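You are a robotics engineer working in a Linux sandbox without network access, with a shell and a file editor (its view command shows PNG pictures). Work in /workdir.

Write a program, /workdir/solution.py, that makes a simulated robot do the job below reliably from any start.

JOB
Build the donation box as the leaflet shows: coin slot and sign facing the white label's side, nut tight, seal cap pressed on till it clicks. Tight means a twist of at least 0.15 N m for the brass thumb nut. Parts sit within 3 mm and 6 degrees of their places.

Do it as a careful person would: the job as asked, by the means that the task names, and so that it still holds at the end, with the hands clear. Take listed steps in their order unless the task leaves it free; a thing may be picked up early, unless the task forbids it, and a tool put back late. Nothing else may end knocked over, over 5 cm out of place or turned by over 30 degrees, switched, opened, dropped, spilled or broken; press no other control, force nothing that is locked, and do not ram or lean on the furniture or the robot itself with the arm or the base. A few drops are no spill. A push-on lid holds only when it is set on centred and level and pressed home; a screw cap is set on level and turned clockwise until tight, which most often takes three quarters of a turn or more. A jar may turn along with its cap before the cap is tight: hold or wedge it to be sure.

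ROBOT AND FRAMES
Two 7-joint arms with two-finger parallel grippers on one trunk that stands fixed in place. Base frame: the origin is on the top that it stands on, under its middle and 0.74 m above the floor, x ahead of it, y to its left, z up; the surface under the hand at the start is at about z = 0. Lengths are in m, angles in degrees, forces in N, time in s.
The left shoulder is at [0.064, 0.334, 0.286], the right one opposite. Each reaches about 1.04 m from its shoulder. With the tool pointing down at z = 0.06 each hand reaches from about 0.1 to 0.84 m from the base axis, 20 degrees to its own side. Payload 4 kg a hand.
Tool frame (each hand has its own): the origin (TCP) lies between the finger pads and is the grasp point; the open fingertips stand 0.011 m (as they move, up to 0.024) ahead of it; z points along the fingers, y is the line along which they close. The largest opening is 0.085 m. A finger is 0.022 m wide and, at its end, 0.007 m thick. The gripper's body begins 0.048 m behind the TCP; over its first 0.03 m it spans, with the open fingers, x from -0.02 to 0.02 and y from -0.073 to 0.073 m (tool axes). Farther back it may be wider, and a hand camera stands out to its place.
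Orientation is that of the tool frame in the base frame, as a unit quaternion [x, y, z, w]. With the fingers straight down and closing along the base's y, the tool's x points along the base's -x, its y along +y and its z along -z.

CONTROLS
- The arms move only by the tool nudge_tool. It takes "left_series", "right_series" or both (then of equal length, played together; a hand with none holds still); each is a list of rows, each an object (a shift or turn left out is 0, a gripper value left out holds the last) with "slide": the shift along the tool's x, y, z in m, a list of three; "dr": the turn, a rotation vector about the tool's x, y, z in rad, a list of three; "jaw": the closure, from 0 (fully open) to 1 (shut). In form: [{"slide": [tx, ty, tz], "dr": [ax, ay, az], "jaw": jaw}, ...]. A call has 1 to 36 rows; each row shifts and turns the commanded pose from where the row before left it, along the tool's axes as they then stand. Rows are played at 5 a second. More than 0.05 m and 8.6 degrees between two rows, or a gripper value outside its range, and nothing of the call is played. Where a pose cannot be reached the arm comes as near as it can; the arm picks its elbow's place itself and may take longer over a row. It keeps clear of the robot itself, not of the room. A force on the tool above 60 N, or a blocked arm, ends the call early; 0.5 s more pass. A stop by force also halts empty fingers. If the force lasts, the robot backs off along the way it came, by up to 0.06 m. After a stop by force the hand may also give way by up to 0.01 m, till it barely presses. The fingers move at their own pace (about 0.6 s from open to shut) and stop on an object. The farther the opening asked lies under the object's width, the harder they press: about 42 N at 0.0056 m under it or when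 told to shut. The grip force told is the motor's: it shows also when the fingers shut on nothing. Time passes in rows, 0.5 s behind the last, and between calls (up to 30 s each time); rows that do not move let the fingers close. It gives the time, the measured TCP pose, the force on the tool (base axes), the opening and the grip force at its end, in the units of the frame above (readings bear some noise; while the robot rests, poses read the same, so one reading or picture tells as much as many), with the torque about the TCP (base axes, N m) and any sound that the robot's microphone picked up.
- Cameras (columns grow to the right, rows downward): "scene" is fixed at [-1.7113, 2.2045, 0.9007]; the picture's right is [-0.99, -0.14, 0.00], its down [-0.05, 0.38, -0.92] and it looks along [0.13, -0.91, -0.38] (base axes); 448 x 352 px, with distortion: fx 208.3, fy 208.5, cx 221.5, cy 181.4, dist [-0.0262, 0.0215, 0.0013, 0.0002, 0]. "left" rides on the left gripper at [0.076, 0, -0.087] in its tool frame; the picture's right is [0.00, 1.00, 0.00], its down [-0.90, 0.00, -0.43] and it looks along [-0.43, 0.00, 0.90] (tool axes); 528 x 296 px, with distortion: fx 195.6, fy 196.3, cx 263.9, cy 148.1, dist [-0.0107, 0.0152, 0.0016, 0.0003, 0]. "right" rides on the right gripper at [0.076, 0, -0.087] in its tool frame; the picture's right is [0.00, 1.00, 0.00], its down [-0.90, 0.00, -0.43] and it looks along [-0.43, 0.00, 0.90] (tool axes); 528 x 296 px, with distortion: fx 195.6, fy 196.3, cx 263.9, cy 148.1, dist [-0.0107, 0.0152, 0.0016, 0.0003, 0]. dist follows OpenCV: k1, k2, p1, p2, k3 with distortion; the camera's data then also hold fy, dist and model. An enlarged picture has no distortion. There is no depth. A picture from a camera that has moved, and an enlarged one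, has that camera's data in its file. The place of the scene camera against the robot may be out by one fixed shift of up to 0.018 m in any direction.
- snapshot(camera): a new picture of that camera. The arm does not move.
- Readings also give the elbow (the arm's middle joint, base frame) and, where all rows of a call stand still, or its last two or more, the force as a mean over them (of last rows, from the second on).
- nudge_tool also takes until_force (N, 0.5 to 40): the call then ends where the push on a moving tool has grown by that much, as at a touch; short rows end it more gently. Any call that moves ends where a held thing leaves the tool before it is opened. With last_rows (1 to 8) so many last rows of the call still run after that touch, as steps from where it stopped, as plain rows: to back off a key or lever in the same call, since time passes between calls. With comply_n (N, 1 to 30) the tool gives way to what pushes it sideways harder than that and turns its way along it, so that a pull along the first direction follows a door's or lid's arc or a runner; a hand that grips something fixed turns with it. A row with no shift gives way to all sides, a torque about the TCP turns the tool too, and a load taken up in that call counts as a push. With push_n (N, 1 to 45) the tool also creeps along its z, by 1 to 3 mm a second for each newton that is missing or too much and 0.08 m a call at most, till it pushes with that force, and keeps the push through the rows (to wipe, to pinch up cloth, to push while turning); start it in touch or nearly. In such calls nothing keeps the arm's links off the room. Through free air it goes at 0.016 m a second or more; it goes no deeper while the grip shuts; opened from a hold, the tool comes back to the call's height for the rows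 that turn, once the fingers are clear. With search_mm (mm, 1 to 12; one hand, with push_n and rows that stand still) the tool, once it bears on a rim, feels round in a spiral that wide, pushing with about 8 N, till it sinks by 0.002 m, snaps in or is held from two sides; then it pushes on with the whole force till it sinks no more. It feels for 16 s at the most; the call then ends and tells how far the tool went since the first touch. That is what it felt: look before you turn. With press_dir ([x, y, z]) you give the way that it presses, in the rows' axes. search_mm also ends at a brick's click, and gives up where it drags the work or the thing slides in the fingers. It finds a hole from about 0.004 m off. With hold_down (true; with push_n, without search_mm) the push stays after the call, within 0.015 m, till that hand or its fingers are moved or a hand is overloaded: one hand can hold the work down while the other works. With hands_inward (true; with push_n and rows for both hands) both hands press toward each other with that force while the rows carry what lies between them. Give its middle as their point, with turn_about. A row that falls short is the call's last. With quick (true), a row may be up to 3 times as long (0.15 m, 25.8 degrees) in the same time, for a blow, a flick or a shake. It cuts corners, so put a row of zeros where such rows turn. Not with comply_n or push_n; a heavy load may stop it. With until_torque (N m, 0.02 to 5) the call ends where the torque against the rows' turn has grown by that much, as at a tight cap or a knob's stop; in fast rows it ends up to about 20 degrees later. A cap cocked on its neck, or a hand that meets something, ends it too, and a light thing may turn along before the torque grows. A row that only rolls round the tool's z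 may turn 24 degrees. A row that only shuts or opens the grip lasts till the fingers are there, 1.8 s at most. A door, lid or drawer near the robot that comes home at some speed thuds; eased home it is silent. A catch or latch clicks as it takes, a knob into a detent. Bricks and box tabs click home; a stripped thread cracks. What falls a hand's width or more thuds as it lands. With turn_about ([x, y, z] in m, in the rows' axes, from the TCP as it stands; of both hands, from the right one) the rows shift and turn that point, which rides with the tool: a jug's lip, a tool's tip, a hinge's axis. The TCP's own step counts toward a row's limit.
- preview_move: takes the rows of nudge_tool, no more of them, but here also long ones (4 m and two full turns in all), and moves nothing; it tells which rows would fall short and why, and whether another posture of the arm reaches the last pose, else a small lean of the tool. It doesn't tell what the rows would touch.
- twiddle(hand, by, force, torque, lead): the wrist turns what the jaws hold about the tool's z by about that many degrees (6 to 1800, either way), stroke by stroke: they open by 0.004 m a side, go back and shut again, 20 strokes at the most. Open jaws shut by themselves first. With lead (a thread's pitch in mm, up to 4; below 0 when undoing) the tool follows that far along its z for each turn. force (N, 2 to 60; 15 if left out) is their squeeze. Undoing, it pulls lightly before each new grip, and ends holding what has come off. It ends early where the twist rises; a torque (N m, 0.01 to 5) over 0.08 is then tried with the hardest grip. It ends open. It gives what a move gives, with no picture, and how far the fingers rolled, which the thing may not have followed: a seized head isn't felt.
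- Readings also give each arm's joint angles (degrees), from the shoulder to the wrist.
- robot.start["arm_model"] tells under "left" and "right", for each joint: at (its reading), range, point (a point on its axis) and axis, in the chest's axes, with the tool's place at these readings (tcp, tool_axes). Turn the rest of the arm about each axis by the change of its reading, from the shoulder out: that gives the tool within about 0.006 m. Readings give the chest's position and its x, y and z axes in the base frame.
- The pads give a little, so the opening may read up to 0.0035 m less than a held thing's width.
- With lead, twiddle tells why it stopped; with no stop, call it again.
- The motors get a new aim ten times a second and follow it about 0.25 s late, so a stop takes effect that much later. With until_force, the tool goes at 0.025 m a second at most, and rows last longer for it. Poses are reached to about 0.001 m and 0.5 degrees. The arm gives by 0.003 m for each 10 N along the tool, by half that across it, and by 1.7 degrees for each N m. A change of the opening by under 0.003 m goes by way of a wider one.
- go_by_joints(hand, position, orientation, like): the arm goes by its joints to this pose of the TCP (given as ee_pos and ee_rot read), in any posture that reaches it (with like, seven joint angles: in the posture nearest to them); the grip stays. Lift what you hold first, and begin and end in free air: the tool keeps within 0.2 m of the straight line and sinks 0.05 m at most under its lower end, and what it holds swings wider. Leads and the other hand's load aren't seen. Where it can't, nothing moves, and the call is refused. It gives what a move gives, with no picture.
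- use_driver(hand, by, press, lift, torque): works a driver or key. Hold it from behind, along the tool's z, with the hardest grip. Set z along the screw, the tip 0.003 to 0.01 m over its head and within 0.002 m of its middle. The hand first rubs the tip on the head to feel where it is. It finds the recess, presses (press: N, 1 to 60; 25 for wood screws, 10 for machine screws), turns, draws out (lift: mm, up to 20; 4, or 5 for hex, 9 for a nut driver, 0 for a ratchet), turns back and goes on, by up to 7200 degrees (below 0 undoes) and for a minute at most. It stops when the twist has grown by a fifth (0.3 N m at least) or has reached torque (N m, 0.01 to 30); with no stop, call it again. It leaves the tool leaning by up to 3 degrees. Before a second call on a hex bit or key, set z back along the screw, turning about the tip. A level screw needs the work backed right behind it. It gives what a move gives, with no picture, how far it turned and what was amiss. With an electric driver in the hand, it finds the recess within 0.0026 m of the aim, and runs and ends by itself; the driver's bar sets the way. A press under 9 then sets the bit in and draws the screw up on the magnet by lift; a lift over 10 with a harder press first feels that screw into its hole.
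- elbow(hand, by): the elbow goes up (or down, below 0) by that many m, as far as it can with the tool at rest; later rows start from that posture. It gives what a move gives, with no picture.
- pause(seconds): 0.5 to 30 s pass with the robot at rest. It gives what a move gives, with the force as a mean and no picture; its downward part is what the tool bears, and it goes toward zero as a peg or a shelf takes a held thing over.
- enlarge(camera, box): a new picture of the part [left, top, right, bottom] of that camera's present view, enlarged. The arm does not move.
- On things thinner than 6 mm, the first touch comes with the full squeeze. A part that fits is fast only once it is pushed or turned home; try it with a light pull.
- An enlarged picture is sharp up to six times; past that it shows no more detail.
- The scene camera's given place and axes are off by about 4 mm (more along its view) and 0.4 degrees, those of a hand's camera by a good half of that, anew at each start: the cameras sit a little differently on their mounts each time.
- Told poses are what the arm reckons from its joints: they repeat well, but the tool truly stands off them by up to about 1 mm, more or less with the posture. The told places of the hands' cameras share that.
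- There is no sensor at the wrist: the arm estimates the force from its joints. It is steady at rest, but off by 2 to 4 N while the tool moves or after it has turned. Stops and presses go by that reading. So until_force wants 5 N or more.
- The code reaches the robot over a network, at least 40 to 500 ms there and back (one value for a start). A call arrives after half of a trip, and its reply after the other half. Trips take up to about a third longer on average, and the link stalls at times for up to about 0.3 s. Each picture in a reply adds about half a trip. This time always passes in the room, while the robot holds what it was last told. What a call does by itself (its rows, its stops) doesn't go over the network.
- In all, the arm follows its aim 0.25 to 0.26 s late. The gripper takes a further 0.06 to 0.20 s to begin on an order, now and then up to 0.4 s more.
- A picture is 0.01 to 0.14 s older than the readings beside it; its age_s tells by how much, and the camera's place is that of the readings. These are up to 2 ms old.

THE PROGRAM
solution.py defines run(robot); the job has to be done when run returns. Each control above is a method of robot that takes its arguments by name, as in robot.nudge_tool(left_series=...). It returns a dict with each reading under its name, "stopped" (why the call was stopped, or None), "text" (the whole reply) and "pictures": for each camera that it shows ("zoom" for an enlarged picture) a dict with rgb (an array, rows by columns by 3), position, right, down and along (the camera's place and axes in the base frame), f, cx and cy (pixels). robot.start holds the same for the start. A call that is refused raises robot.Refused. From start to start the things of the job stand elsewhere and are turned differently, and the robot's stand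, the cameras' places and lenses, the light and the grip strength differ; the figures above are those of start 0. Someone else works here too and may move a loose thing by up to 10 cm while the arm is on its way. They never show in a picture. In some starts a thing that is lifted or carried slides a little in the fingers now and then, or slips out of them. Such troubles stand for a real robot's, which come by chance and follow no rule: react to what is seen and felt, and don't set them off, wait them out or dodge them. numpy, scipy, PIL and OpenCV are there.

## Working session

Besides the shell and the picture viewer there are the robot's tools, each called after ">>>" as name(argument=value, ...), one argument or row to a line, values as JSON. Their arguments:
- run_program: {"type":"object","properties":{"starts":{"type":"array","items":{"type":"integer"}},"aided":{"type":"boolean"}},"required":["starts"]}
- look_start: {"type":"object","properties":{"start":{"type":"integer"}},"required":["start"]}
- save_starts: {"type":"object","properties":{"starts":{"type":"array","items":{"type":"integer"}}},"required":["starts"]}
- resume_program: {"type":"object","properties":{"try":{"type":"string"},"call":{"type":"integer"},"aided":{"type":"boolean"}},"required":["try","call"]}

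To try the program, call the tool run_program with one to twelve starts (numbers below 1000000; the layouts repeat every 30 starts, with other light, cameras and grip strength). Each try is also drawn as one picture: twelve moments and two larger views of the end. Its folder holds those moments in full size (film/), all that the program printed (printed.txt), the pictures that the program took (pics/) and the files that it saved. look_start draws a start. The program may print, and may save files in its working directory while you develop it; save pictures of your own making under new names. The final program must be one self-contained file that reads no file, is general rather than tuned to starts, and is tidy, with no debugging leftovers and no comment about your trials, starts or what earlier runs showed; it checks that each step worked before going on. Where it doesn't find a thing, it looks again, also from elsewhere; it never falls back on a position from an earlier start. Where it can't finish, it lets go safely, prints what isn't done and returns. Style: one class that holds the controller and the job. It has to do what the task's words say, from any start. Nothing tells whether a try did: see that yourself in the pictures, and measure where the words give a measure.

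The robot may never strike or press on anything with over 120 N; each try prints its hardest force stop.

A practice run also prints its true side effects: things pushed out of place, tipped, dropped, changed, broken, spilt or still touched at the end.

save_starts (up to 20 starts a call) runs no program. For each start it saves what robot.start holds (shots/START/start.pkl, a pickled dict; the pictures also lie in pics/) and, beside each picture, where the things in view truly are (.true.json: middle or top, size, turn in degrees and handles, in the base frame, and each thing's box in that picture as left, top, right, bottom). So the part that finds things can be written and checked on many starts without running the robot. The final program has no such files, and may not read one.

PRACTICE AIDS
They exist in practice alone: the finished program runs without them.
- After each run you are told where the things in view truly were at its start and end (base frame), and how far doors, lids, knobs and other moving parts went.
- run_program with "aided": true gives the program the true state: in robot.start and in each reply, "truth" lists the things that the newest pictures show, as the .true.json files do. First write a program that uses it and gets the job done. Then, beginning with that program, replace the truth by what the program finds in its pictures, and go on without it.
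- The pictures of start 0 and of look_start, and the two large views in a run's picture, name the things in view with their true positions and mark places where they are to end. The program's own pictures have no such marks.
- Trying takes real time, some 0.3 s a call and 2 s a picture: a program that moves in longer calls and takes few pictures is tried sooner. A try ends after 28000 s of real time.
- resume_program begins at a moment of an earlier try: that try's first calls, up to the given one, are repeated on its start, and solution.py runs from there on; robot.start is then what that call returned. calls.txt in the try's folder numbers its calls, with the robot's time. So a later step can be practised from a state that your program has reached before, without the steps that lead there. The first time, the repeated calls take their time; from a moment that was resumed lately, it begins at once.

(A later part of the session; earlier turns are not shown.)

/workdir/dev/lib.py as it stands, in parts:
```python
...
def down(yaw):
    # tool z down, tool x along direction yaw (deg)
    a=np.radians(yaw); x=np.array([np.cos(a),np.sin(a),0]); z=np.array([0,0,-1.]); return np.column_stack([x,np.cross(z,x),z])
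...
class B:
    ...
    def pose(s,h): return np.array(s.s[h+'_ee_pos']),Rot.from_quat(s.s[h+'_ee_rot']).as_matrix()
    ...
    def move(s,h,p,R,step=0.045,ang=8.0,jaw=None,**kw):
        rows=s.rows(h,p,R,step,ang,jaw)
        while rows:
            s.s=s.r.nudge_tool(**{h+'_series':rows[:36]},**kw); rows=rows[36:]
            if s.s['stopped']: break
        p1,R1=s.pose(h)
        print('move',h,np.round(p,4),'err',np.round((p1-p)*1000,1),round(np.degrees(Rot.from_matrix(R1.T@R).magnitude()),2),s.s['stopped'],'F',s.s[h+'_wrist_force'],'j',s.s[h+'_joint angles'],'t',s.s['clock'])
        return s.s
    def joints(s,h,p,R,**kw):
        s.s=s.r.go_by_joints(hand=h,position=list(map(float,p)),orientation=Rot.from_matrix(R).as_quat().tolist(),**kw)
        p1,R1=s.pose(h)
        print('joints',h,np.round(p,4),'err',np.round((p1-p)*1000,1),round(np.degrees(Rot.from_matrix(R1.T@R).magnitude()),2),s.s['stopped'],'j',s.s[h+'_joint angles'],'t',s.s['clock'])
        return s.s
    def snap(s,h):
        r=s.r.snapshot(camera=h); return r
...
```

>>> run_program(
  starts=[15],
  aided=true,
)

```text
start 15: the program ran to its end; ended at 76 s after 48 calls; force stops 0; side effects: none; picture: runs/005_start15/film.png
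truly, at the start (base frame, m): donation box base middle [0.51, 0.05, 0.096], turned -180.0 degrees; clear coin case middle [0.652, 0.181, 0.055], turned 122.0 degrees; coin slot lid middle [0.287, 0.033, 0.02], turned -87.0 degrees; appeal sign middle [0.31, -0.035, 0.055], turned -180.0 degrees; brass thumb nut middle [0.567, -0.121, 0.013], turned 32.0 degrees; red seal cap middle [0.572, 0.143, 0.009], turned 155.0 degrees; sponge middle [0.45, -0.46, 0.076]; grey work board middle [0.51, 0.015, 0.011], turned -180.0 degrees; battery middle [0.46, -0.538, 0.085], turned 157.0 degrees; battery middle [0.5, -0.538, 0.085], turned 133.0 degrees; candlestick middle [0.3, -0.56, 0.138], turned 90.0 degrees
truly, at the end (base frame, m): donation box base middle [0.51, 0.05, 0.096], turned -180.0 degrees; clear coin case middle [0.652, 0.181, 0.055], turned 122.0 degrees; coin slot lid middle [0.287, 0.033, 0.02], turned -87.0 degrees; appeal sign middle [0.31, -0.035, 0.055], turned -180.0 degrees; brass thumb nut middle [0.567, -0.121, 0.013], turned 32.0 degrees; red seal cap middle [0.572, 0.143, 0.009], turned 155.0 degrees; grey work board middle [0.51, 0.015, 0.011], turned -180.0 degrees; sponge middle [0.45, -0.46, 0.076]
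.1, 71.5] t 35.3
move left [0.287  0.1376 0.1181] err [ 0.  -0.1  0.2] 0.57 None F [-1.1, -2.2, -2.6] j [-22.0, 25.6, -33.1, 143.8, 113.6, -22.9, 146.3] t 40.2
zoom lidside 5.38 times; it has an f, cx and cy of its own
zoom sign 3.37 times; it has an f, cx and cy of its own
move left [0.287  0.1375 0.33  ] err [-1.  -1.6  0.5] 0.22 None F [-0.9, -2.6, -4.2] j [-13.4, -8.8, -15.0, 120.1, 141.0, -72.2, 102.5] t 43.9
refused lidside it found no way there; nothing moved
zoom sign 4.58 times; it has an f, cx and cy of its own
move left [0.286  0.1359 0.3305] err [ 0.3  0.  -0.1] 0.0 None F [-0.6, -1.8, -4.9] j [-13.5, -8.7, -14.9, 120.1, 140.9, -72.3, 102.6] t 45.2
joints left [0.5973 0.2757 0.33  ] err [-0.1  0.1 -0.2] 0.22 None j [4.9, 23.7, 18.2, 77.9, 148.4, -73.4, 78.8] t 48.1
move left [0.5973 0.2757 0.1821] err [-0.2 -0.2 -0. ] 0.07 None F [-1.5, -2.5, -3.4] j [2.5, 31.7, 14.2, 93.9, 140.9, -52.9, 92.7] t 49.6
zoom case 2.48 times; it has an f, cx and cy of its own
move left [0.5971 0.2755 0.33  ] err [-0.1  0.2  1.1] 0.19 None F [-2.0, -1.9, -3.7] j [4.7, 23.7, 17.9, 77.7, 148.6, -73.7, 78.7] t 52.7
refused casetop it found no way there; nothing moved
move left [0.3  0.45 0.38] err [ 0.5  1.  -2.1] 0.28 None F [0.5, -0.3, -1.5] j [-74.3, -7.0, -40.1, 98.1, 175.3, -87.3, 34.5] t 57.3
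move right [ 0.3001 -0.45    0.3794] err [0. 0. 0.] 0.0 None F [-1.7, 0.3, -1.4] j [-99.4, 33.9, -118.3, 97.6, 29.8, 98.7, 161.4] t 58.2
refused nuttop it found no way there; nothing moved
move right [ 0.3001 -0.45    0.3794] err [0. 0. 0.] 0.0 None F [-1.7, 0.4, -1.4] j [-99.4, 33.9, -118.3, 97.6, 29.8, 98.7, 161.4] t 59.2
joints right [ 0.523 -0.121  0.33 ] err [-0.4  0.4 -0.5] 0.15 None j [-112.9, -11.7, -137.9, 102.0, 11.6, 39.0, 145.1] t 63.1
move right [ 0.523  -0.121   0.0741] err [ 0.4 -0.6  1.1] 0.19 None F [-1.7, 0.0, -1.9] j [-125.4, -39.6, -148.7, 123.2, 2.9, -7.9, 142.4] t 65.0
zoom nutside 5.93 times; it has an f, cx and cy of its own
move right [ 0.5234 -0.1216  0.33  ] err [ 0.5 -0.9 -0.4] 0.2 None F [-0.9, 0.1, -4.5] j [-113.3, -11.7, -138.1, 102.1, 11.8, 38.8, 145.2] t 68.3
joints right [ 0.2484 -0.1084  0.33  ] err [-0.2 -0.6  0.5] 0.21 None j [-84.3, 27.3, -150.8, 126.0, 26.5, 51.6, 152.5] t 70.9
move right [ 0.2484 -0.1084  0.1619] err [ 0.3  1.2 42.7] 0.29 None F [-0.4, -0.8, -1.6] j [-40.0, 30.6, -118.0, 145.2, 68.5, 42.1, 103.7] t 74.5
zoom signback 3.18 times; it has an f, cx and cy of its own
zoom stand 5.92 times; it has an f, cx and cy of its own
```

```bash
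cd /workdir; cut -c1-200 runs/005_start15/printed.txt | head -24; ls runs/005_start15; cat > dev/mont.py <<'EOF'
import sys,cv2,numpy as np,os
# usage: mont.py out cols scale rot files...
out,cols,sc,rot=sys.argv[1],int(sys.argv[2]),float(sys.argv[3]),int(sys.argv[4]); fs=sys.argv[5:]
ims=[]
for f in fs:
    a=cv2.imread(f)
    if rot: a=a[::-1,::-1].copy()
    a=cv2.resize(a,None,fx=sc,fy=sc,interpolation=cv2.INTER_CUBIC if sc>=1 else cv2.INTER_AREA)
    lab='/'.join(f.split('/')[1:2]+f.split('/')[-1:]) if f.count('/')>1 else os.path.basename(f)
    cv2.putText(a,lab,(3,12),0,0.42,(0,0,0),3); cv2.putText(a,lab,(3,12),0,0.42,(0,255,255),1); ims.append(a)
H=max(a.shape[0] for a in ims);W=max(a.shape[1] for a in ims)
ims=[np.pad(a,((0,H-a.shape[0]),(0,W-a.shape[1]),(0,0))) for a in ims]
while len(ims)%cols: ims.append(np.zeros_like(ims[0]))
cv2.imwrite(out,np.vstack([np.hstack(ims[i:i+cols]) for i in range(0,len(ims),cols)]))
EOF
python3 dev/mont.py tmp/a.png 3 1 1 runs/005_start15/z*.png
```

```text
move right [ 0.3  -0.45  0.38] err [-0.3 -0.4 -0.5] 0.26 None F [0.4, 1.9, -0.8] j [-99.7, 34.0, -118.5, 97.7, 29.8, 98.7, 161.5] t 2.4
move left [0.4141 0.1995 0.3541] err [0.  0.1 0.1] 0.0 None F [-0.3, 0.5, -2.3] j [-32.6, 26.8, -81.6, 86.5, 26.5, 89.4, 131.7] t 3.2
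joints left [0.51   0.1868 0.33  ] err [0.1 0.7 0.1] 0.24 None j [-11.5, 21.4, -15.0, 83.9, 155.3, -75.6, 93.7] t 12.3
move left [0.51   0.1868 0.1606] err [-0.2 -1.6  0.1] 0.51 None F [-1.6, -2.6, -4.4] j [-11.8, 32.9, -15.6, 101.0, 151.6, -50.0, 108.0] t 13.8
zoom base 3.74 times; it has an f, cx and cy of its own
zoom base 1.78 times; it has an f, cx and cy of its own
zoom rod 5.50 times; it has an f, cx and cy of its own
zoom cap 5.91 times; it has an f, cx and cy of its own
move left [0.5098 0.1852 0.33  ] err [ 0.1 -0.4  0.1] 0.38 None F [-1.2, -2.2, -5.5] j [-10.3, 20.9, -13.4, 84.4, 154.4, -75.2, 94.6] t 17.6
refused basetop it found no way there; nothing moved
zoom rodtop 5.86 times; it has an f, cx and cy of its own
move left [0.5099 0.1848 0.3301] err [ 0.4  0.1 -0.5] 0.25 None F [-1.4, -2.9, -3.6] j [-10.4, 21.1, -13.5, 84.3, 154.3, -75.3, 94.8] t 18.9
joints left [0.3131 0.033  0.33  ] err [ 0.  -0.2 -0.4] 0.33 None j [76.0, 35.0, 68.9, 78.1, 143.2, -111.3, -10.5] t 25.1
move left [0.3131 0.033  0.1617] err [-0.1  0.9 -0.2] 0.51 None F [-1.7, -0.4, 1.2] j [74.8, 46.5, 63.7, 95.7, 135.6, -90.9, 0.2] t 26.7
zoom lidtop 3.42 times; it has an f, cx and cy of its own
zoom signtop 3.36 times; it has an f, cx and cy of its own
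move left [0.313  0.0339 0.33  ] err [-0.3  0.7  1.4] 0.34 None F [-1.6, -1.4, -1.9] j [76.3, 34.9, 69.2, 78.0, 143.6, -111.5, -11.2] t 30.2
joints left [0.287  0.1376 0.33  ] err [ 0.1 -0.  -0.4] 0.35 None j [78.8, -22.0, 53.4, 121.8, 164.2, -57.1, 71.5] t 35.3
move left [0.287  0.1376 0.1181] err [ 0.  -0.1  0.2] 0.57 None F [-1.1, -2.2, -2.6] j [-22.0, 25.6, -33.1, 143.8, 113.6, -22.9, 146.3] t 40.2
zoom lidside 5.38 times; it has an f, cx and cy of its own
zoom sign 3.37 times; it has an f, cx and cy of its own
move left [0.287  0.1375 0.33  ] err [-1.  -1.6  0.5] 0.22 None F [-0.9, -2.6, -4.2] j [-13.4, -8.8, -15.0, 120.1, 141.0, -72.2, 102.5] t 43.9
refused lidside it found no way there; nothing moved
zoom sign 4.58 times; it has an f, cx and cy of its own
calls.txt
film
film.png
pics
printed.txt
solution.py
z01_base.pkl
z01_base.png
z02_base.pkl
z02_base.png
z03_rod.pkl
z03_rod.png
z04_cap.pkl
z04_cap.png
z05_rodtop.pkl
z05_rodtop.png
z06_lidtop.pkl
z06_lidtop.png
z07_signtop.pkl
z07_signtop.png
z08_lidside.pkl
z08_lidside.png
z09_sign.pkl
z09_sign.png
z10_sign.pkl
z10_sign.png
z11_case.pkl
z11_case.png
z12_nutside.pkl
z12_nutside.png
z13_signback.pkl
z13_signback.png
z14_stand.pkl
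z14_stand.png
```

View /workdir/tmp/a.png

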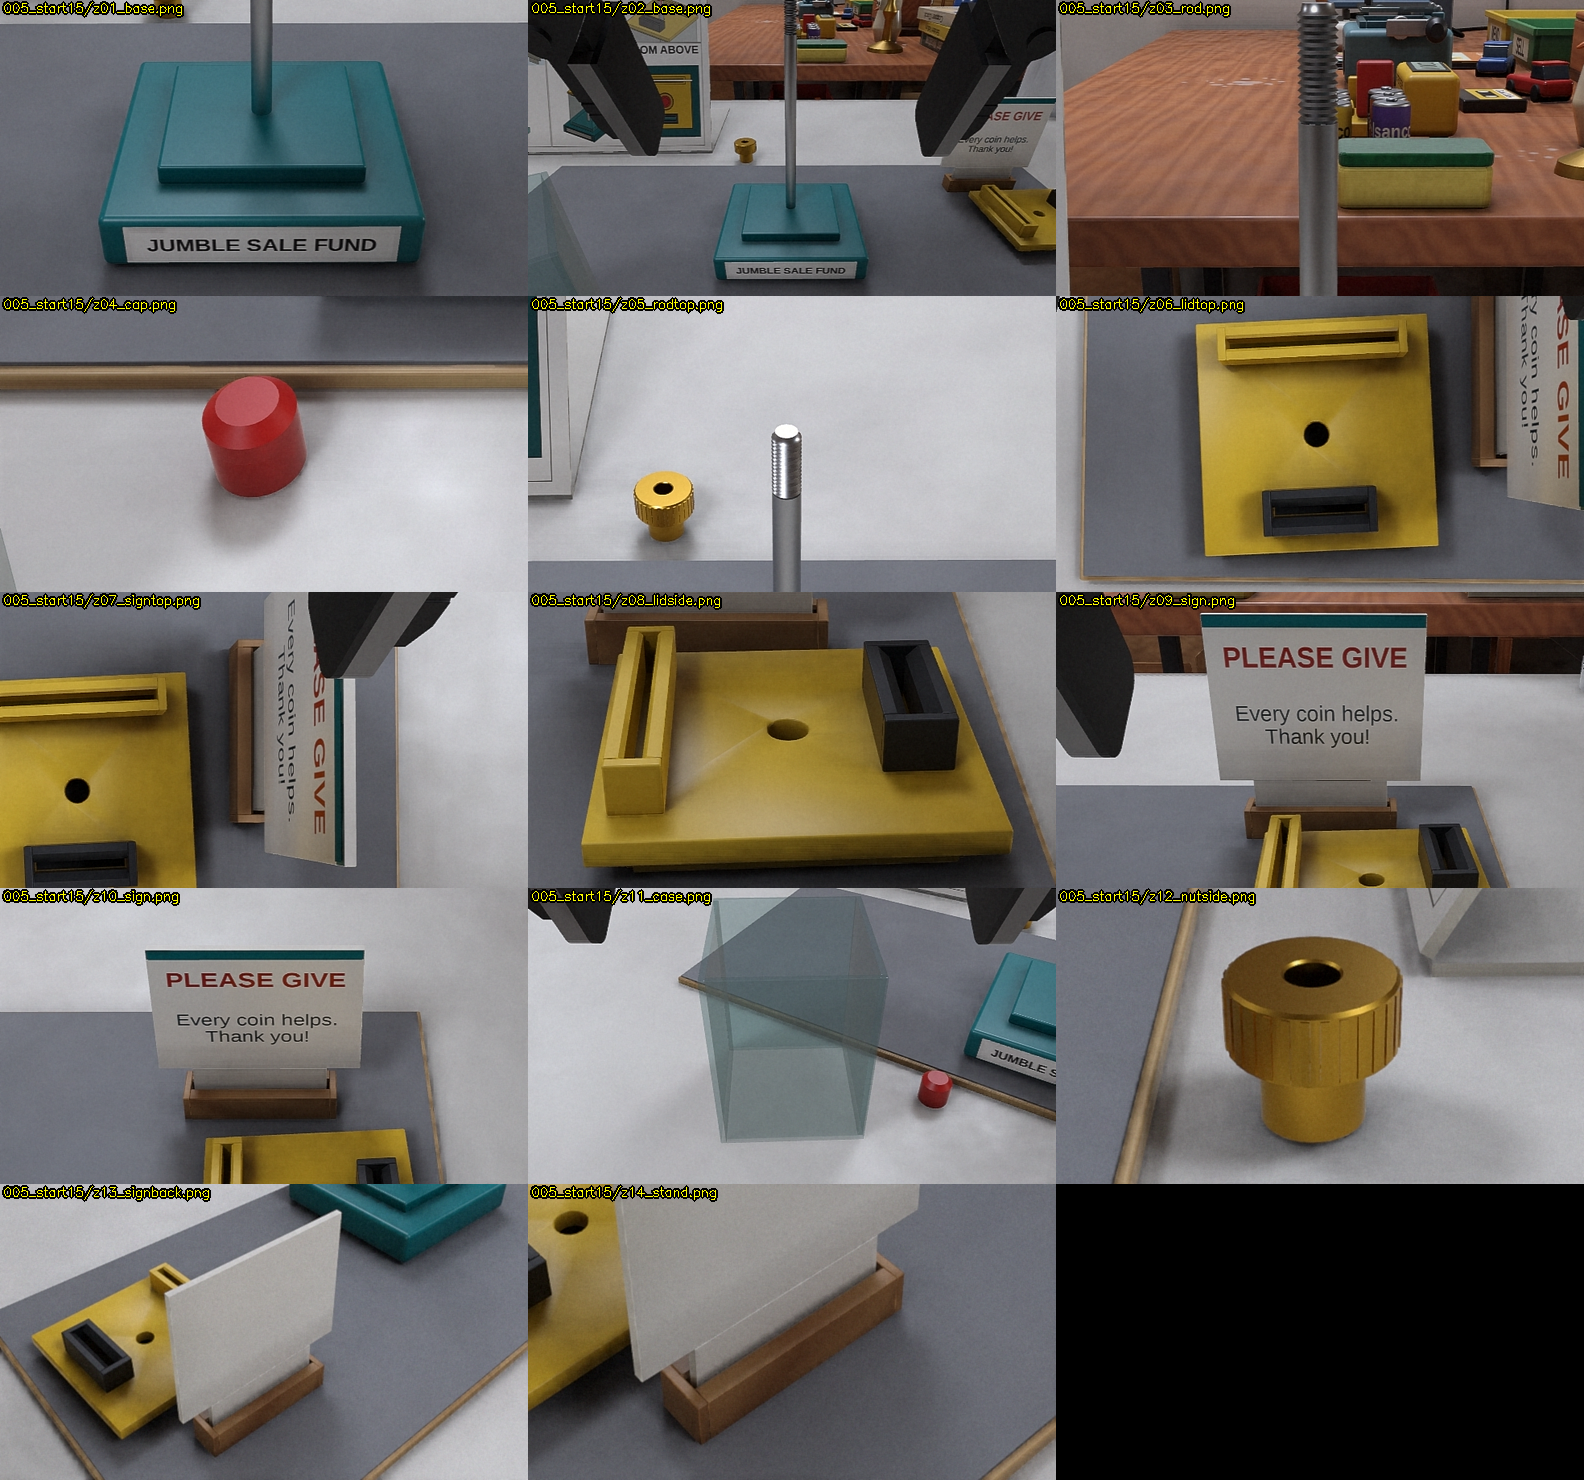

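```bash
cd /workdir; python3 dev/mont.py tmp/a.png 3 1.15 0 shots/{20,24,28,29,1,11}/pics/000_scene.png
```

```text
(no output)
```

View /workdir/tmp/a.png

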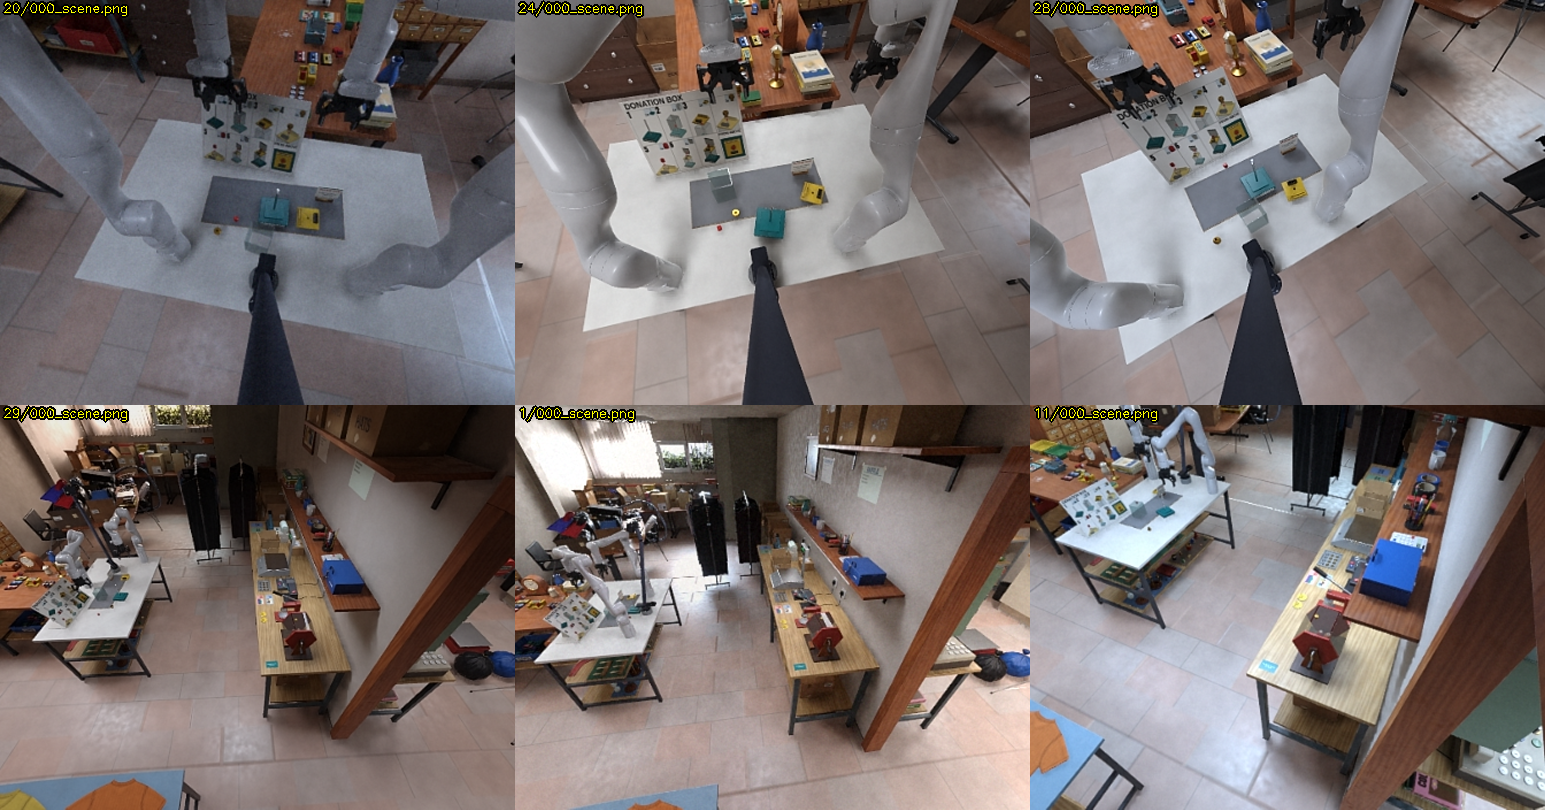

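```bash
cd /workdir; python3 -c "
import pickle
for s in range(30):
    d=pickle.load(open(f'shots/{s}/start.pkl','rb'))
    print(s,d['left_joint angles'],d['right_joint angles'], d['right_ee_rot'])
"
cat > dev/kin.py <<'EOF'
import numpy as np
from scipy.spatial.transform import Rotation as Rot
def rotv(v):
    t=np.linalg.norm(v)
    if t<1e-12: return np.eye(3)
    k=np.asarray(v)/t; K=np.array([[0,-k[2],k[1]],[k[2],0,-k[0]],[-k[1],k[0],0]])
    return np.eye(3)+np.sin(t)*K+(1-np.cos(t))*K@K
def fk(m,chest,q):
    R=np.eye(3);t=np.zeros(3);P=[];A=[]
    for a,pt,d in zip(m['axis'],m['point'],np.radians(np.array(q)-m['at'])):
        a=np.array(a)/np.linalg.norm(a);pt=np.array(pt)
        P.append(R@pt+t+chest);A.append(R@a)
        Ri=rotv(a*d); t=t+R@(pt-Ri@pt); R=R@Ri
    return R@m['tcp']+t+chest,R@np.array(m['tool_axes']).T,np.array(P),np.array(A)
def ik(m,chest,p,R,q,it=40):
    q=np.array(q,float)
    for _ in range(it):
        p0,R0,P,A=fk(m,chest,q)
        e=np.r_[p-p0,0.3*Rot.from_matrix(R@R0.T).as_rotvec()]
        J=np.vstack([np.cross(A,p0-P).T,0.3*A.T]); J[:,2]=0
        dq=J.T@np.linalg.solve(J@J.T+1e-4*np.eye(6),e)
        q+=np.degrees(dq*min(1,0.5/max(1e-9,np.abs(dq).max())))
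        if np.linalg.norm(e)<1e-4: break
    return (q+180)%360-180,np.linalg.norm(e)
def canon(m,chest,p,R):
    w=p-0.31*R[:,2]-m['point'][0]
    q=np.array([-np.degrees(np.arctan2(w[1],w[0])),20,0,90,0,70,0.])
    _,R0,_,_=fk(m,chest,q); x=R0.T@R[:,0]
    best=None
    for sg in (1,-1):
        q1=q.copy(); q1[6]=sg*np.degrees(np.arctan2(x[1],x[0]))
        e=Rot.from_matrix(fk(m,chest,q1)[1].T@R).magnitude()
        if best is None or e<best[0]: best=e,q1
    return ik(m,chest,p,R,best[1])
EOF
python3 -c "
import sys;sys.path.insert(0,'dev')
from kin import *;from lib import down
import pickle
d=pickle.load(open('shots/0/start.pkl','rb'));ch=np.array(d['chest position'])
np.set_printoptions(precision=3,suppress=True)
for h in ('left','right'):
    m=d['arm_model'][h]
    p,R,P,A=fk(m,ch,np.zeros(7));print(h,p,R,P,A,sep='\n')
    p,R,P,A=fk(m,ch,[20,20,0,90,0,70,0]);print(p,R)
    p,R,P,A=fk(m,ch,[0,20,0,90,0,70,30]);print(p,R)
"
```

```text
0 [41.6, 29.6, 3.6, 56.2, -1.8, 94.4, 141.4] [37.6, 28.3, 70.5, 86.9, -26.8, 83.6, -146.2] [-0.001, 1.0, 0.0, 0.001]
1 [35.5, 27.1, -3.8, 60.3, 1.7, 92.7, 141.2] [121.0, -43.6, 80.2, 103.0, 43.0, 87.2, 132.9] [0.001, 1.0, 0.0, 0.001]
2 [-49.6, 34.3, -86.4, 92.1, 34.3, 86.1, 141.4] [13.1, 25.4, -29.2, 82.3, 12.4, 75.6, 137.0] [0.0, 1.0, 0.0, -0.001]
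3 [8.0, 19.9, -30.2, 79.6, 10.3, 82.8, 142.2] [-36.5, 33.2, -76.5, 85.4, 32.3, 86.5, 140.2] [0.001, 1.0, 0.0, 0.001]
4 [-1.2, 11.6, -27.8, 84.6, 5.4, 85.2, 153.4] [-25.9, 32.6, -66.9, 80.9, 29.8, 85.6, 140.3] [0.001, 1.0, 0.001, 0.0]
5 [7.2, 22.5, -30.7, 88.8, 11.9, 72.1, 140.5] [119.2, -41.7, 76.8, 98.4, 40.4, 92.4, 135.3] [0.001, 1.0, 0.0, 0.0]
6 [27.7, 28.8, -19.6, 59.4, 9.3, 93.2, 135.5] [-5.4, 15.8, 34.8, 80.7, -8.9, 86.2, -140.4] [0.002, 1.0, -0.001, 0.0]
7 [45.3, 34.9, 3.2, 47.0, -1.9, 98.2, 137.1] [-29.3, 21.1, 14.2, 84.4, -5.3, 75.1, -136.1] [-0.001, 1.0, 0.0, 0.0]
8 [17.6, 23.9, -24.1, 74.6, 9.5, 83.4, 139.1] [109.6, -35.3, 74.4, 94.9, 34.0, 94.8, 144.7] [0.001, 1.0, 0.0, 0.001]
9 [45.5, 33.0, 6.3, 50.4, -3.5, 96.7, 139.6] [23.4, 13.8, 55.8, 88.5, -11.5, 83.7, -147.1] [0.0, 1.0, 0.0, 0.0]
10 [24.5, 11.8, -17.4, 86.2, 3.6, 82.5, 138.0] [-38.2, 40.2, -81.9, 92.2, 39.9, 82.9, 132.8] [0.003, 1.0, 0.002, 0.0]
11 [-10.0, 22.5, -30.1, 91.2, 11.8, 69.5, 157.7] [32.5, 15.0, -12.0, 81.7, 3.1, 83.6, 135.6] [0.0, 1.0, 0.0, 0.0]
12 [120.5, -34.5, 70.9, 102.4, 32.4, 90.3, 126.9] [36.4, 12.9, -4.2, 86.9, 1.0, 80.1, 139.3] [0.0, 1.0, 0.0, 0.0]
13 [6.5, 17.9, -28.6, 80.8, 8.5, 83.4, 145.1] [-32.1, 19.1, -66.2, 97.4, 18.1, 75.3, 142.5] [-0.001, 1.0, 0.0, 0.001]
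14 [34.9, 29.3, -8.5, 57.0, 4.2, 94.0, 138.0] [25.6, 13.3, 60.4, 89.6, -11.6, 83.8, -144.6] [0.0, 1.0, -0.001, 0.001]
15 [-32.6, 26.8, -81.6, 86.5, 26.5, 89.4, 131.7] [-29.5, 22.1, -71.5, 87.4, 21.0, 85.6, 137.7] [0.0, 1.0, -0.001, 0.0]
16 [-18.3, 23.0, -44.7, 81.4, 16.0, 82.1, 153.6] [25.8, 12.5, -16.0, 89.2, 3.4, 78.8, 137.8] [0.0, 1.0, 0.0, 0.0]
17 [27.8, 31.3, -24.1, 56.1, 12.3, 94.8, 132.3] [28.5, 17.1, 66.1, 87.7, -15.6, 85.3, -142.1] [0.0, 1.0, 0.0, 0.001]
18 [33.8, 25.7, -4.5, 62.6, 2.0, 91.7, 142.2] [-50.1, 39.5, -91.5, 94.6, 39.4, 87.3, 136.0] [0.001, 1.0, 0.001, 0.0]
19 [46.4, 29.7, 13.1, 56.2, -6.5, 94.7, 144.4] [16.7, 17.5, 53.3, 85.6, -14.0, 83.9, -143.2] [0.0, 1.0, 0.0, 0.0]
20 [-10.5, 12.0, -37.7, 88.4, 7.4, 82.1, 152.4] [0.2, 19.9, -37.7, 84.0, 12.2, 80.3, 141.7] [0.001, 1.0, -0.001, -0.001]
21 [8.1, 19.1, -26.9, 85.6, 8.7, 77.4, 144.4] [-13.5, 16.7, -47.0, 89.7, 12.3, 79.0, 145.4] [0.0, 1.0, 0.0, 0.0]
22 [13.6, 36.0, -29.0, 62.7, 16.6, 85.1, 140.8] [113.9, -29.7, 71.9, 103.5, 28.1, 86.9, 133.7] [0.001, 1.0, 0.0, 0.001]
23 [8.8, 16.7, -24.2, 81.8, 6.9, 83.0, 147.1] [-33.2, 20.8, -73.0, 88.9, 20.0, 85.0, 139.5] [0.0, 1.0, 0.0, 0.001]
24 [33.7, 30.0, -11.9, 56.1, 5.9, 94.4, 136.4] [13.1, 29.2, 52.2, 80.8, -23.0, 81.0, -141.0] [0.0, 1.0, 0.0, 0.0]
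25 [31.7, 27.1, -10.2, 60.9, 4.6, 92.3, 139.4] [44.2, 17.0, 76.6, 90.6, -16.7, 85.5, -146.8] [0.0, 1.0, 0.001, 0.001]
26 [17.4, 22.6, -22.0, 76.9, 8.3, 82.0, 141.0] [31.1, 32.0, 55.6, 85.1, -26.6, 76.8, -153.5] [-0.001, 1.0, -0.001, 0.002]
27 [4.7, 12.8, 26.2, 83.2, -5.8, 85.2, -158.7] [40.7, 17.4, -3.6, 82.9, 1.1, 79.7, 135.7] [-0.001, 1.0, 0.0, 0.0]
28 [32.1, 24.6, -5.3, 64.6, 2.0, 90.9, 143.1] [1.2, 15.5, 39.3, 82.1, -9.8, 85.8, -142.3] [0.0, 1.0, 0.0, 0.0]
29 [30.0, 27.5, -13.6, 60.4, 6.2, 92.8, 138.2] [24.3, 36.5, 63.9, 79.1, -32.4, 84.0, -141.9] [0.0, 1.0, 0.0, 0.0]
left
[0.06  0.329 1.33 ]
[[-1.  0.  0.]
 [-0. -1. -0.]
 [ 0. -0.  1.]]
[[0.06  0.33  0.157]
 [0.06  0.335 0.286]
 [0.06  0.342 0.496]
 [0.06  0.335 0.706]
 [0.06  0.329 0.915]
 [0.06  0.329 1.021]
 [0.06  0.329 1.188]]
[[ 0.  0. -1.]
 [-0.  1.  0.]
 [ 0.  0.  1.]
 [-0.  1. -0.]
 [ 0.  0.  1.]
 [-0.  1. -0.]
 [ 0. -0.  1.]]
[0.472 0.178 0.264] [[ 0.94  -0.342 -0.   ]
 [-0.342 -0.94  -0.   ]
 [-0.     0.    -1.   ]]
[0.499 0.329 0.264] [[ 0.866 -0.5   -0.   ]
 [-0.5   -0.866 -0.   ]
 [-0.     0.    -1.   ]]
right
[ 0.06  -0.329  1.33 ]
[[-1. -0. -0.]
 [ 0. -1.  0.]
 [-0.  0.  1.]]
[[ 0.06  -0.33   0.157]
 [ 0.06  -0.336  0.286]
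 [ 0.06  -0.342  0.496]
 [ 0.06  -0.335  0.706]
 [ 0.06  -0.329  0.915]
 [ 0.06  -0.329  1.021]
 [ 0.06  -0.329  1.188]]
[[ 0.  0.  1.]
 [ 0.  1.  0.]
 [ 0. -0. -1.]
 [ 0.  1. -0.]
 [ 0. -0. -1.]
 [ 0.  1. -0.]
 [ 0. -0. -1.]]
[ 0.472 -0.179  0.264] [[ 0.94   0.342  0.   ]
 [ 0.342 -0.94  -0.   ]
 [ 0.     0.    -1.   ]]
[ 0.499 -0.329  0.264] [[ 0.866  0.5    0.   ]
 [ 0.5   -0.866 -0.   ]
 [ 0.     0.    -1.   ]]
```

```bash
cd /workdir; cat > dev/e3.py <<'EOF'
def tilted(yaw,tilt):
    return down(yaw)@rotv([0,-np.radians(tilt),0])
def run(robot):
    b=B(robot); ch=np.array(robot.start['chest position']); M=robot.start['arm_model']
    data=[];truth={}
    for h,sg in (('left',1),('right',-1)):
        p,R=b.pose(h)
        b.move(h,[p[0],p[1],0.40],R)
    for h,sg in (('left',1),('right',-1)):
        p,R=np.array([0.33,0.36*sg,0.42]),down(90*sg)
        q,e=canon(M[h],ch,p,R); print(h,np.round(q),e)
        try: b.joints(h,p,R,like=q.tolist())
        except robot.Refused as e:
            print('REFUSED',h,e); b.joints(h,p,R)
    for h,sg in (('left',1),('right',-1)):
        for x,y,z,yaw,tilt in ((0.33,0.36,0.42,90,10),(0.28,0.10,0.42,90,0),(0.52,0.02,0.38,30,0),(0.60,0.22,0.38,70,10),(0.33,0.36,0.42,90,10)):
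            b.move(h,[x,y*sg,z],tilted(yaw*sg,tilt))
            if (x,len([d for d in data if d['hand']==h]))==(0.33,4): break
            r=b.snap(h); pic=r['pictures'][h]; pic['hand']=h; pic['pose']=b.pose(h); data.append(pic)
            for t in r.get('truth',[]): truth[t['name']]=t
    pickle.dump((data,truth),open('survey.pkl','wb'))
    for n,t in truth.items():
        if 'yaw' in t: print('T',n,t['centre'],t['yaw'],t['tilt'])
EOF
cat dev/lib.py dev/kin.py dev/e3.py > solution.py
```

```text
(no output)
```

>>> run_program(
  starts=[1,12,29],
  aided=true,
)

```text
start 1: the program ran to its end; ended at 61 s after 22 calls; force stops 0; side effects: none; picture: runs/006_start1/film.png
truly, at the start (base frame, m): donation box base middle [0.119, -0.049, 0.093], turned 88.0 degrees; clear coin case middle [0.305, 0.042, 0.062], turned -84.0 degrees; coin slot lid middle [0.243, -0.306, 0.02], turned 100.0 degrees; appeal sign middle [0.335, -0.29, 0.055], turned -90.0 degrees; donation box leaflet middle [0.544, 0.159, 0.133], turned -92.0 degrees; grey work board middle [0.285, -0.09, 0.011], turned -90.0 degrees; sponge middle [0.76, -0.15, 0.076]
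truly, at the end (base frame, m): donation box base middle [0.119, -0.049, 0.093], turned 88.0 degrees; clear coin case middle [0.305, 0.042, 0.062], turned -84.0 degrees; coin slot lid middle [0.243, -0.306, 0.02], turned 100.0 degrees; appeal sign middle [0.335, -0.29, 0.055], turned -90.0 degrees; brass thumb nut middle [0.143, 0.189, 0.013], turned 46.0 degrees; red seal cap middle [0.146, 0.065, 0.009], turned 96.0 degrees; donation box leaflet middle [0.544, 0.159, 0.133], turned -92.0 degrees
move left [0.4593 0.0211 0.4   ] err [ 0.   0.  -0.3] 0.11 None F [2.5, 1.0, -0.1] j [35.5, 27.6, -4.0, 53.3, 1.9, 99.1, 141.2] t 1.0
move right [ 0.4274 -0.3363  0.4   ] err [ 0.3 -0.3 -0.1] 0.28 None F [-0.4, 0.6, -2.7] j [121.5, -36.9, 74.4, 83.3, 36.8, 104.5, 139.9] t 2.5
left [ -7.  -6.   0.  91.  -0.  95. -83.] 1.7375007701759998e-05
joints left [0.33 0.36 0.42] err [-0.7  0.   0. ] 0.23 None j [-6.0, -5.9, 0.6, 91.3, 0.1, 94.5, -83.4] t 15.0
right [ -7.  -6.   0.  91.  -0.  95. -83.] 5.124781065018289e-05
joints right [ 0.33 -0.36  0.42] err [0.5 0.1 0.3] 0.46 None j [-6.0, -5.8, 0.6, 91.2, 0.1, 94.4, -83.2] t 27.4
move left [0.33 0.36 0.42] err [1.2 0.3 0.3] 0.29 None F [1.3, 0.8, -0.5] j [-9.8, -4.2, 7.1, 90.7, -9.3, 96.5, -74.2] t 28.8
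move left [0.28 0.1  0.42] err [-0.3  0.6 -0.7] 0.32 None F [0.4, -0.2, 0.0] j [14.6, 1.8, -32.3, 84.4, 0.8, 94.3, -136.8] t 32.4
move left [0.52 0.02 0.38] err [-1.  -1.3  2.2] 0.26 None F [0.3, -0.4, -1.0] j [21.6, 39.5, -36.3, 41.1, 23.0, 104.1, -75.3] t 36.5
move left [0.6  0.22 0.38] err [ 0.5 -0.6 -0.8] 0.25 None F [1.4, 0.2, 0.0] j [-4.9, 39.9, -32.0, 40.8, 10.4, 103.5, -88.1] t 40.2
move left [0.33 0.36 0.42] err [ 1.1 -0.2  0.5] 0.08 None F [1.4, -0.3, -0.1] j [-43.7, -3.8, -23.8, 89.8, -11.0, 97.0, -71.0] t 44.1
move right [ 0.33 -0.36  0.42] err [ 0.2 -0.3  0. ] 0.44 None F [3.6, 0.9, -3.5] j [-9.8, -4.4, 7.1, 90.8, -9.1, 96.4, -74.3] t 45.5
move right [ 0.28 -0.1   0.42] err [-0.4 -0.8 -0.8] 0.3 None F [1.0, 2.8, -4.6] j [14.6, 1.8, -32.4, 84.4, 0.9, 94.2, -136.8] t 49.1
move right [ 0.52 -0.02  0.38] err [-1.   0.8  0.7] 0.29 None F [1.9, 1.5, -5.2] j [21.5, 39.4, -36.3, 41.6, 23.0, 103.8, -75.4] t 53.1
move right [ 0.6  -0.22  0.38] err [ 0.9  0.4 -1.4] 0.27 None F [2.2, 2.0, -2.4] j [-4.9, 40.2, -31.9, 40.3, 10.2, 103.8, -88.0] t 56.8
move right [ 0.33 -0.36  0.42] err [ 0.5 -0.1  0.3] 0.29 None F [2.1, 2.1, -3.3] j [-43.8, -3.7, -23.8, 89.8, -11.0, 97.2, -70.9] t 60.8
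T donation box base [0.119, -0.049, 0.093] 88.0 4
T clear coin case [0.305, 0.042, 0.062] -84.0 0
T coin slot lid [0.243, -0.306, 0.02] 100.0 0
T appeal sign [0.335, -0.29, 0.055] -90.0 0
T brass thumb nut [0.143, 0.189, 0.013] 46.0 0
T red seal cap [0.146, 0.065, 0.009] 96.0 0
T donation box leaflet [0.544, 0.159, 0.133] -92.0 0
T grey work board [0.285, -0.09, 0.011] -90.0 0
T battery [0.91, -0.1, 0.085] -123.0 0
T candlestick [0.86, -0.3, 0.138] 180.0 0
T book [0.851, -0.473, 0.126] -87.0 0

start 12: the program ran to its end; ended at 47 s after 22 calls; force stops 0; side effects: none; picture: runs/006_start12/film.png
truly, at the start (base frame, m): donation box base middle [0.474, 0.167, 0.093], turned 177.0 degrees; clear coin case middle [0.644, 0.148, 0.06], turned -10.0 degrees; coin slot lid middle [0.26, 0.057, 0.02], turned -164.0 degrees; appeal sign middle [0.31, -0.035, 0.055], turned -180.0 degrees; brass thumb nut middle [0.764, 0.164, 0.013], turned -114.0 degrees; red seal cap middle [0.745, 0.005, 0.016], turned 90.0 degrees; grey work board middle [0.51, 0.015, 0.011], turned -180.0 degrees; donation box leaflet middle [0.653, -0.264, 0.133], turned 179.0 degrees
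truly, at the end (base frame, m): donation box base middle [0.474, 0.167, 0.093], turned 177.0 degrees; clear coin case middle [0.644, 0.148, 0.06], turned -10.0 degrees; coin slot lid middle [0.26, 0.057, 0.02], turned -164.0 degrees; appeal sign middle [0.31, -0.035, 0.055], turned -180.0 degrees; brass thumb nut middle [0.764, 0.164, 0.013], turned -114.0 degrees; red seal cap middle [0.745, 0.005, 0.016], turned 90.0 degrees; candlestick middle [0.3, -0.56, 0.138], turned 90.0 degrees; sponge middle [0.45, -0.46, 0.076]; book middle [0.128, -0.552, 0.126], turned -177.0 degrees; book middle [0.129, -0.546, 0.102], turned 178.0 degrees; book middle [0.126, -0.551, 0.075], turned -180.0 degrees
move left [0.3705 0.2716 0.4   ] err [ 0.8  0.5 -0.3] 0.16 None F [0.1, 0.7, -0.5] j [120.1, -31.6, 67.7, 90.7, 29.5, 100.7, 130.2] t 1.0
move right [ 0.3696 -0.0714  0.4   ] err [-0.6  0.2  0.4] 0.2 None F [-0.5, -0.1, -1.1] j [36.2, 12.3, -4.8, 75.5, 1.0, 92.1, 139.3] t 2.0
left [ -7.  -6.   0.  91.  -0.  95. -83.] 1.744370015137697e-05
joints left [0.33 0.36 0.42] err [-0.1  0.5  0.1] 0.2 None j [-4.3, -5.8, 2.2, 91.3, 0.1, 94.5, -83.6] t 13.5
right [ -7.  -6.   0.  91.  -0.  95. -83.] 5.1434428069640806e-05
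joints right [ 0.33 -0.36  0.42] err [ 0.5  0.  -0.2] 0.27 None j [-6.1, -5.5, 0.5, 91.0, 0.0, 94.7, -83.3] t 25.5
move left [0.33 0.36 0.42] err [ 0.2 -0.3 -0.4] 0.21 None F [-3.1, 3.7, -0.7] j [-7.9, -4.6, 8.5, 91.1, -8.9, 96.1, -74.4] t 26.5
move left [0.28 0.1  0.42] err [0.8 0.8 0.1] 0.4 None F [-2.2, -0.2, -0.5] j [16.0, 1.7, -30.6, 84.3, 0.6, 94.3, -136.3] t 29.2
move left [0.52 0.02 0.38] err [-0.5 -0.4  1.6] 0.27 None F [-1.4, 3.7, -2.3] j [21.6, 39.3, -35.4, 41.4, 22.2, 103.8, -75.1] t 32.4
move left [0.6  0.22 0.38] err [0.9 1.3 0.1] 0.25 None F [-3.2, 1.1, -2.1] j [-4.7, 39.8, -31.0, 40.4, 9.7, 103.7, -87.5] t 34.5
move left [0.33 0.36 0.42] err [-0.8 -1.6  0.8] 0.18 None F [-1.5, 1.9, -0.5] j [-42.3, -4.2, -22.3, 90.2, -11.2, 97.0, -71.1] t 36.7
move right [ 0.33 -0.36  0.42] err [0.  0.3 0.4] 0.35 None F [-4.0, -1.5, 0.2] j [-9.8, -4.8, 6.9, 91.1, -9.1, 96.0, -74.2] t 37.7
move right [ 0.28 -0.1   0.42] err [-0.4  0.2 -0.3] 0.3 None F [-3.9, -0.4, -0.3] j [14.3, 1.6, -32.7, 84.5, 0.8, 93.9, -137.1] t 39.8
move right [ 0.52 -0.02  0.38] err [ 0.6  0.  -0.6] 0.61 None F [-6.7, -1.6, -0.7] j [21.5, 40.0, -36.4, 40.9, 23.2, 104.3, -74.7] t 42.2
move right [ 0.6  -0.22  0.38] err [-1.3 -1.6  0.3] 0.76 None F [-5.0, -3.6, 0.7] j [-5.4, 39.6, -31.8, 41.1, 9.7, 103.5, -88.6] t 44.1
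move right [ 0.33 -0.36  0.42] err [ 0.4  0.1 -0.6] 0.42 None F [-4.3, -1.2, -0.3] j [-44.2, -4.2, -24.0, 90.3, -11.1, 96.6, -70.5] t 46.5
T donation box base [0.474, 0.167, 0.093] 177.0 5
T clear coin case [0.644, 0.148, 0.06] -10.0 6
T coin slot lid [0.26, 0.057, 0.02] -164.0 0
T appeal sign [0.31, -0.035, 0.055] -180.0 0
T brass thumb nut [0.764, 0.164, 0.013] -114.0 0
T red seal cap [0.745, 0.005, 0.016] 90.0 0
T candlestick [0.3, -0.56, 0.138] 90.0 0
T battery [0.5, -0.574, 0.085] 124.0 0
T book [0.126, -0.551, 0.075] -180.0 0
T grey work board [0.51, 0.015, 0.011] -180.0 0
T donation box leaflet [0.653, -0.264, 0.133] 179.0 0

start 29: the program ran to its end; ended at 39 s after 22 calls; force stops 0; side effects: none; picture: runs/006_start29/film.png
truly, at the start (base frame, m): donation box base middle [0.508, -0.181, 0.093], turned -138.0 degrees; clear coin case middle [0.38, -0.316, 0.062], turned 141.0 degrees; coin slot lid middle [0.23, 0.003, 0.02], turned 48.0 degrees; appeal sign middle [0.124, -0.103, 0.055], turned 135.0 degrees; brass thumb nut middle [0.583, -0.31, 0.013], turned 137.0 degrees; red seal cap middle [0.583, -0.443, 0.009], turned -174.0 degrees; donation box leaflet middle [0.339, -0.611, 0.133], turned 131.0 degrees; grey work board middle [0.3, -0.209, 0.011], turned 135.0 degrees
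truly, at the end (base frame, m): donation box base middle [0.508, -0.181, 0.093], turned -138.0 degrees; clear coin case middle [0.38, -0.316, 0.062], turned 141.0 degrees; coin slot lid middle [0.23, 0.003, 0.02], turned 48.0 degrees; appeal sign middle [0.124, -0.103, 0.055], turned 135.0 degrees; brass thumb nut middle [0.583, -0.31, 0.013], turned 137.0 degrees; red seal cap middle [0.583, -0.443, 0.009], turned -174.0 degrees; donation box leaflet middle [0.339, -0.611, 0.133], turned 131.0 degrees; grey work board middle [0.3, -0.209, 0.011], turned 135.0 degrees
move left [0.4592 0.0244 0.4   ] err [0.1 0.4 0.3] 0.0 None F [-1.3, -0.9, 0.6] j [30.4, 28.0, -13.7, 53.3, 6.4, 99.3, 138.5] t 1.2
move right [ 0.5449 -0.422   0.4   ] err [-0.1 -0.4  0.8] 0.16 None F [2.1, -0.5, -0.6] j [19.1, 32.9, 64.0, 57.7, -30.3, 104.2, -147.5] t 2.4
left [ -7.  -6.   0.  91.  -0.  95. -83.] 1.7519875340163932e-05
joints left [0.33 0.36 0.42] err [-0.1  0.   0.1] 0.36 None j [-6.7, -5.7, -0.3, 91.2, 0.2, 94.5, -83.4] t 14.2
right [ -7.  -6.   0.  91.  -0.  95. -83.] 5.125896412503288e-05
joints right [ 0.33 -0.36  0.42] err [-0.1 -0.4 -0.1] 0.11 None j [-5.2, -5.6, 1.3, 91.1, 0.1, 94.7, -83.4] t 18.2
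move left [0.33 0.36 0.42] err [0.1 0.1 0.4] 0.29 None F [1.0, -0.3, 0.5] j [-10.5, -4.3, 6.4, 90.7, -9.3, 96.5, -74.0] t 19.1
move left [0.28 0.1  0.42] err [ 0.  -0.4 -0.1] 0.3 None F [0.9, 0.2, 1.2] j [13.9, 1.8, -33.5, 84.3, 1.2, 94.1, -137.5] t 21.1
move left [0.52 0.02 0.38] err [ 0.1 -0.3  0. ] 0.34 None F [0.8, -0.1, 1.9] j [20.7, 39.8, -37.7, 41.5, 23.4, 103.9, -75.3] t 23.4
move left [0.6  0.22 0.38] err [-0.1  0.7 -0.2] 0.41 None F [1.0, -1.8, -0.4] j [-5.5, 39.8, -32.7, 41.1, 10.3, 103.3, -88.5] t 25.2
move left [0.33 0.36 0.42] err [0.2 0.1 1.2] 0.57 None F [0.8, -0.9, 0.3] j [-43.7, -4.3, -23.8, 90.0, -10.8, 96.8, -70.9] t 27.4
move right [ 0.33 -0.36  0.42] err [0.2 0.6 0.1] 0.42 None F [0.3, 3.0, -4.5] j [-8.8, -4.8, 7.6, 91.1, -9.0, 96.0, -74.2] t 28.4
move right [ 0.28 -0.1   0.42] err [ 1.4 -0.9 -0.2] 0.3 None F [0.7, 3.8, -5.2] j [14.8, 1.9, -31.7, 84.2, 0.7, 94.3, -136.7] t 31.0
move right [ 0.52 -0.02  0.38] err [-0.7  0.6  1.4] 0.26 None F [-3.3, 4.6, -3.3] j [21.3, 39.3, -36.5, 41.7, 23.0, 103.6, -75.4] t 33.9
move right [ 0.6  -0.22  0.38] err [ 0.   1.2 -0.8] 0.19 None F [-1.3, 2.8, -4.3] j [-4.8, 40.1, -31.8, 40.5, 9.9, 103.8, -88.1] t 36.5
move right [ 0.33 -0.36  0.42] err [ 1.  -0.9  0.2] 0.26 None F [0.7, 2.8, -2.9] j [-43.4, -3.8, -23.4, 89.9, -10.9, 96.9, -70.7] t 39.3
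T donation box base [0.508, -0.181, 0.093] -138.0 4
T clear coin case [0.38, -0.316, 0.062] 141.0 0
T coin slot lid [0.23, 0.003, 0.02] 48.0 0
T appeal sign [0.124, -0.103, 0.055] 135.0 0
T brass thumb nut [0.583, -0.31, 0.013] 137.0 0
T red seal cap [0.583, -0.443, 0.009] -174.0 0
T donation box leaflet [0.339, -0.611, 0.133] 131.0 0
T grey work board [0.3, -0.209, 0.011] 135.0 0
```

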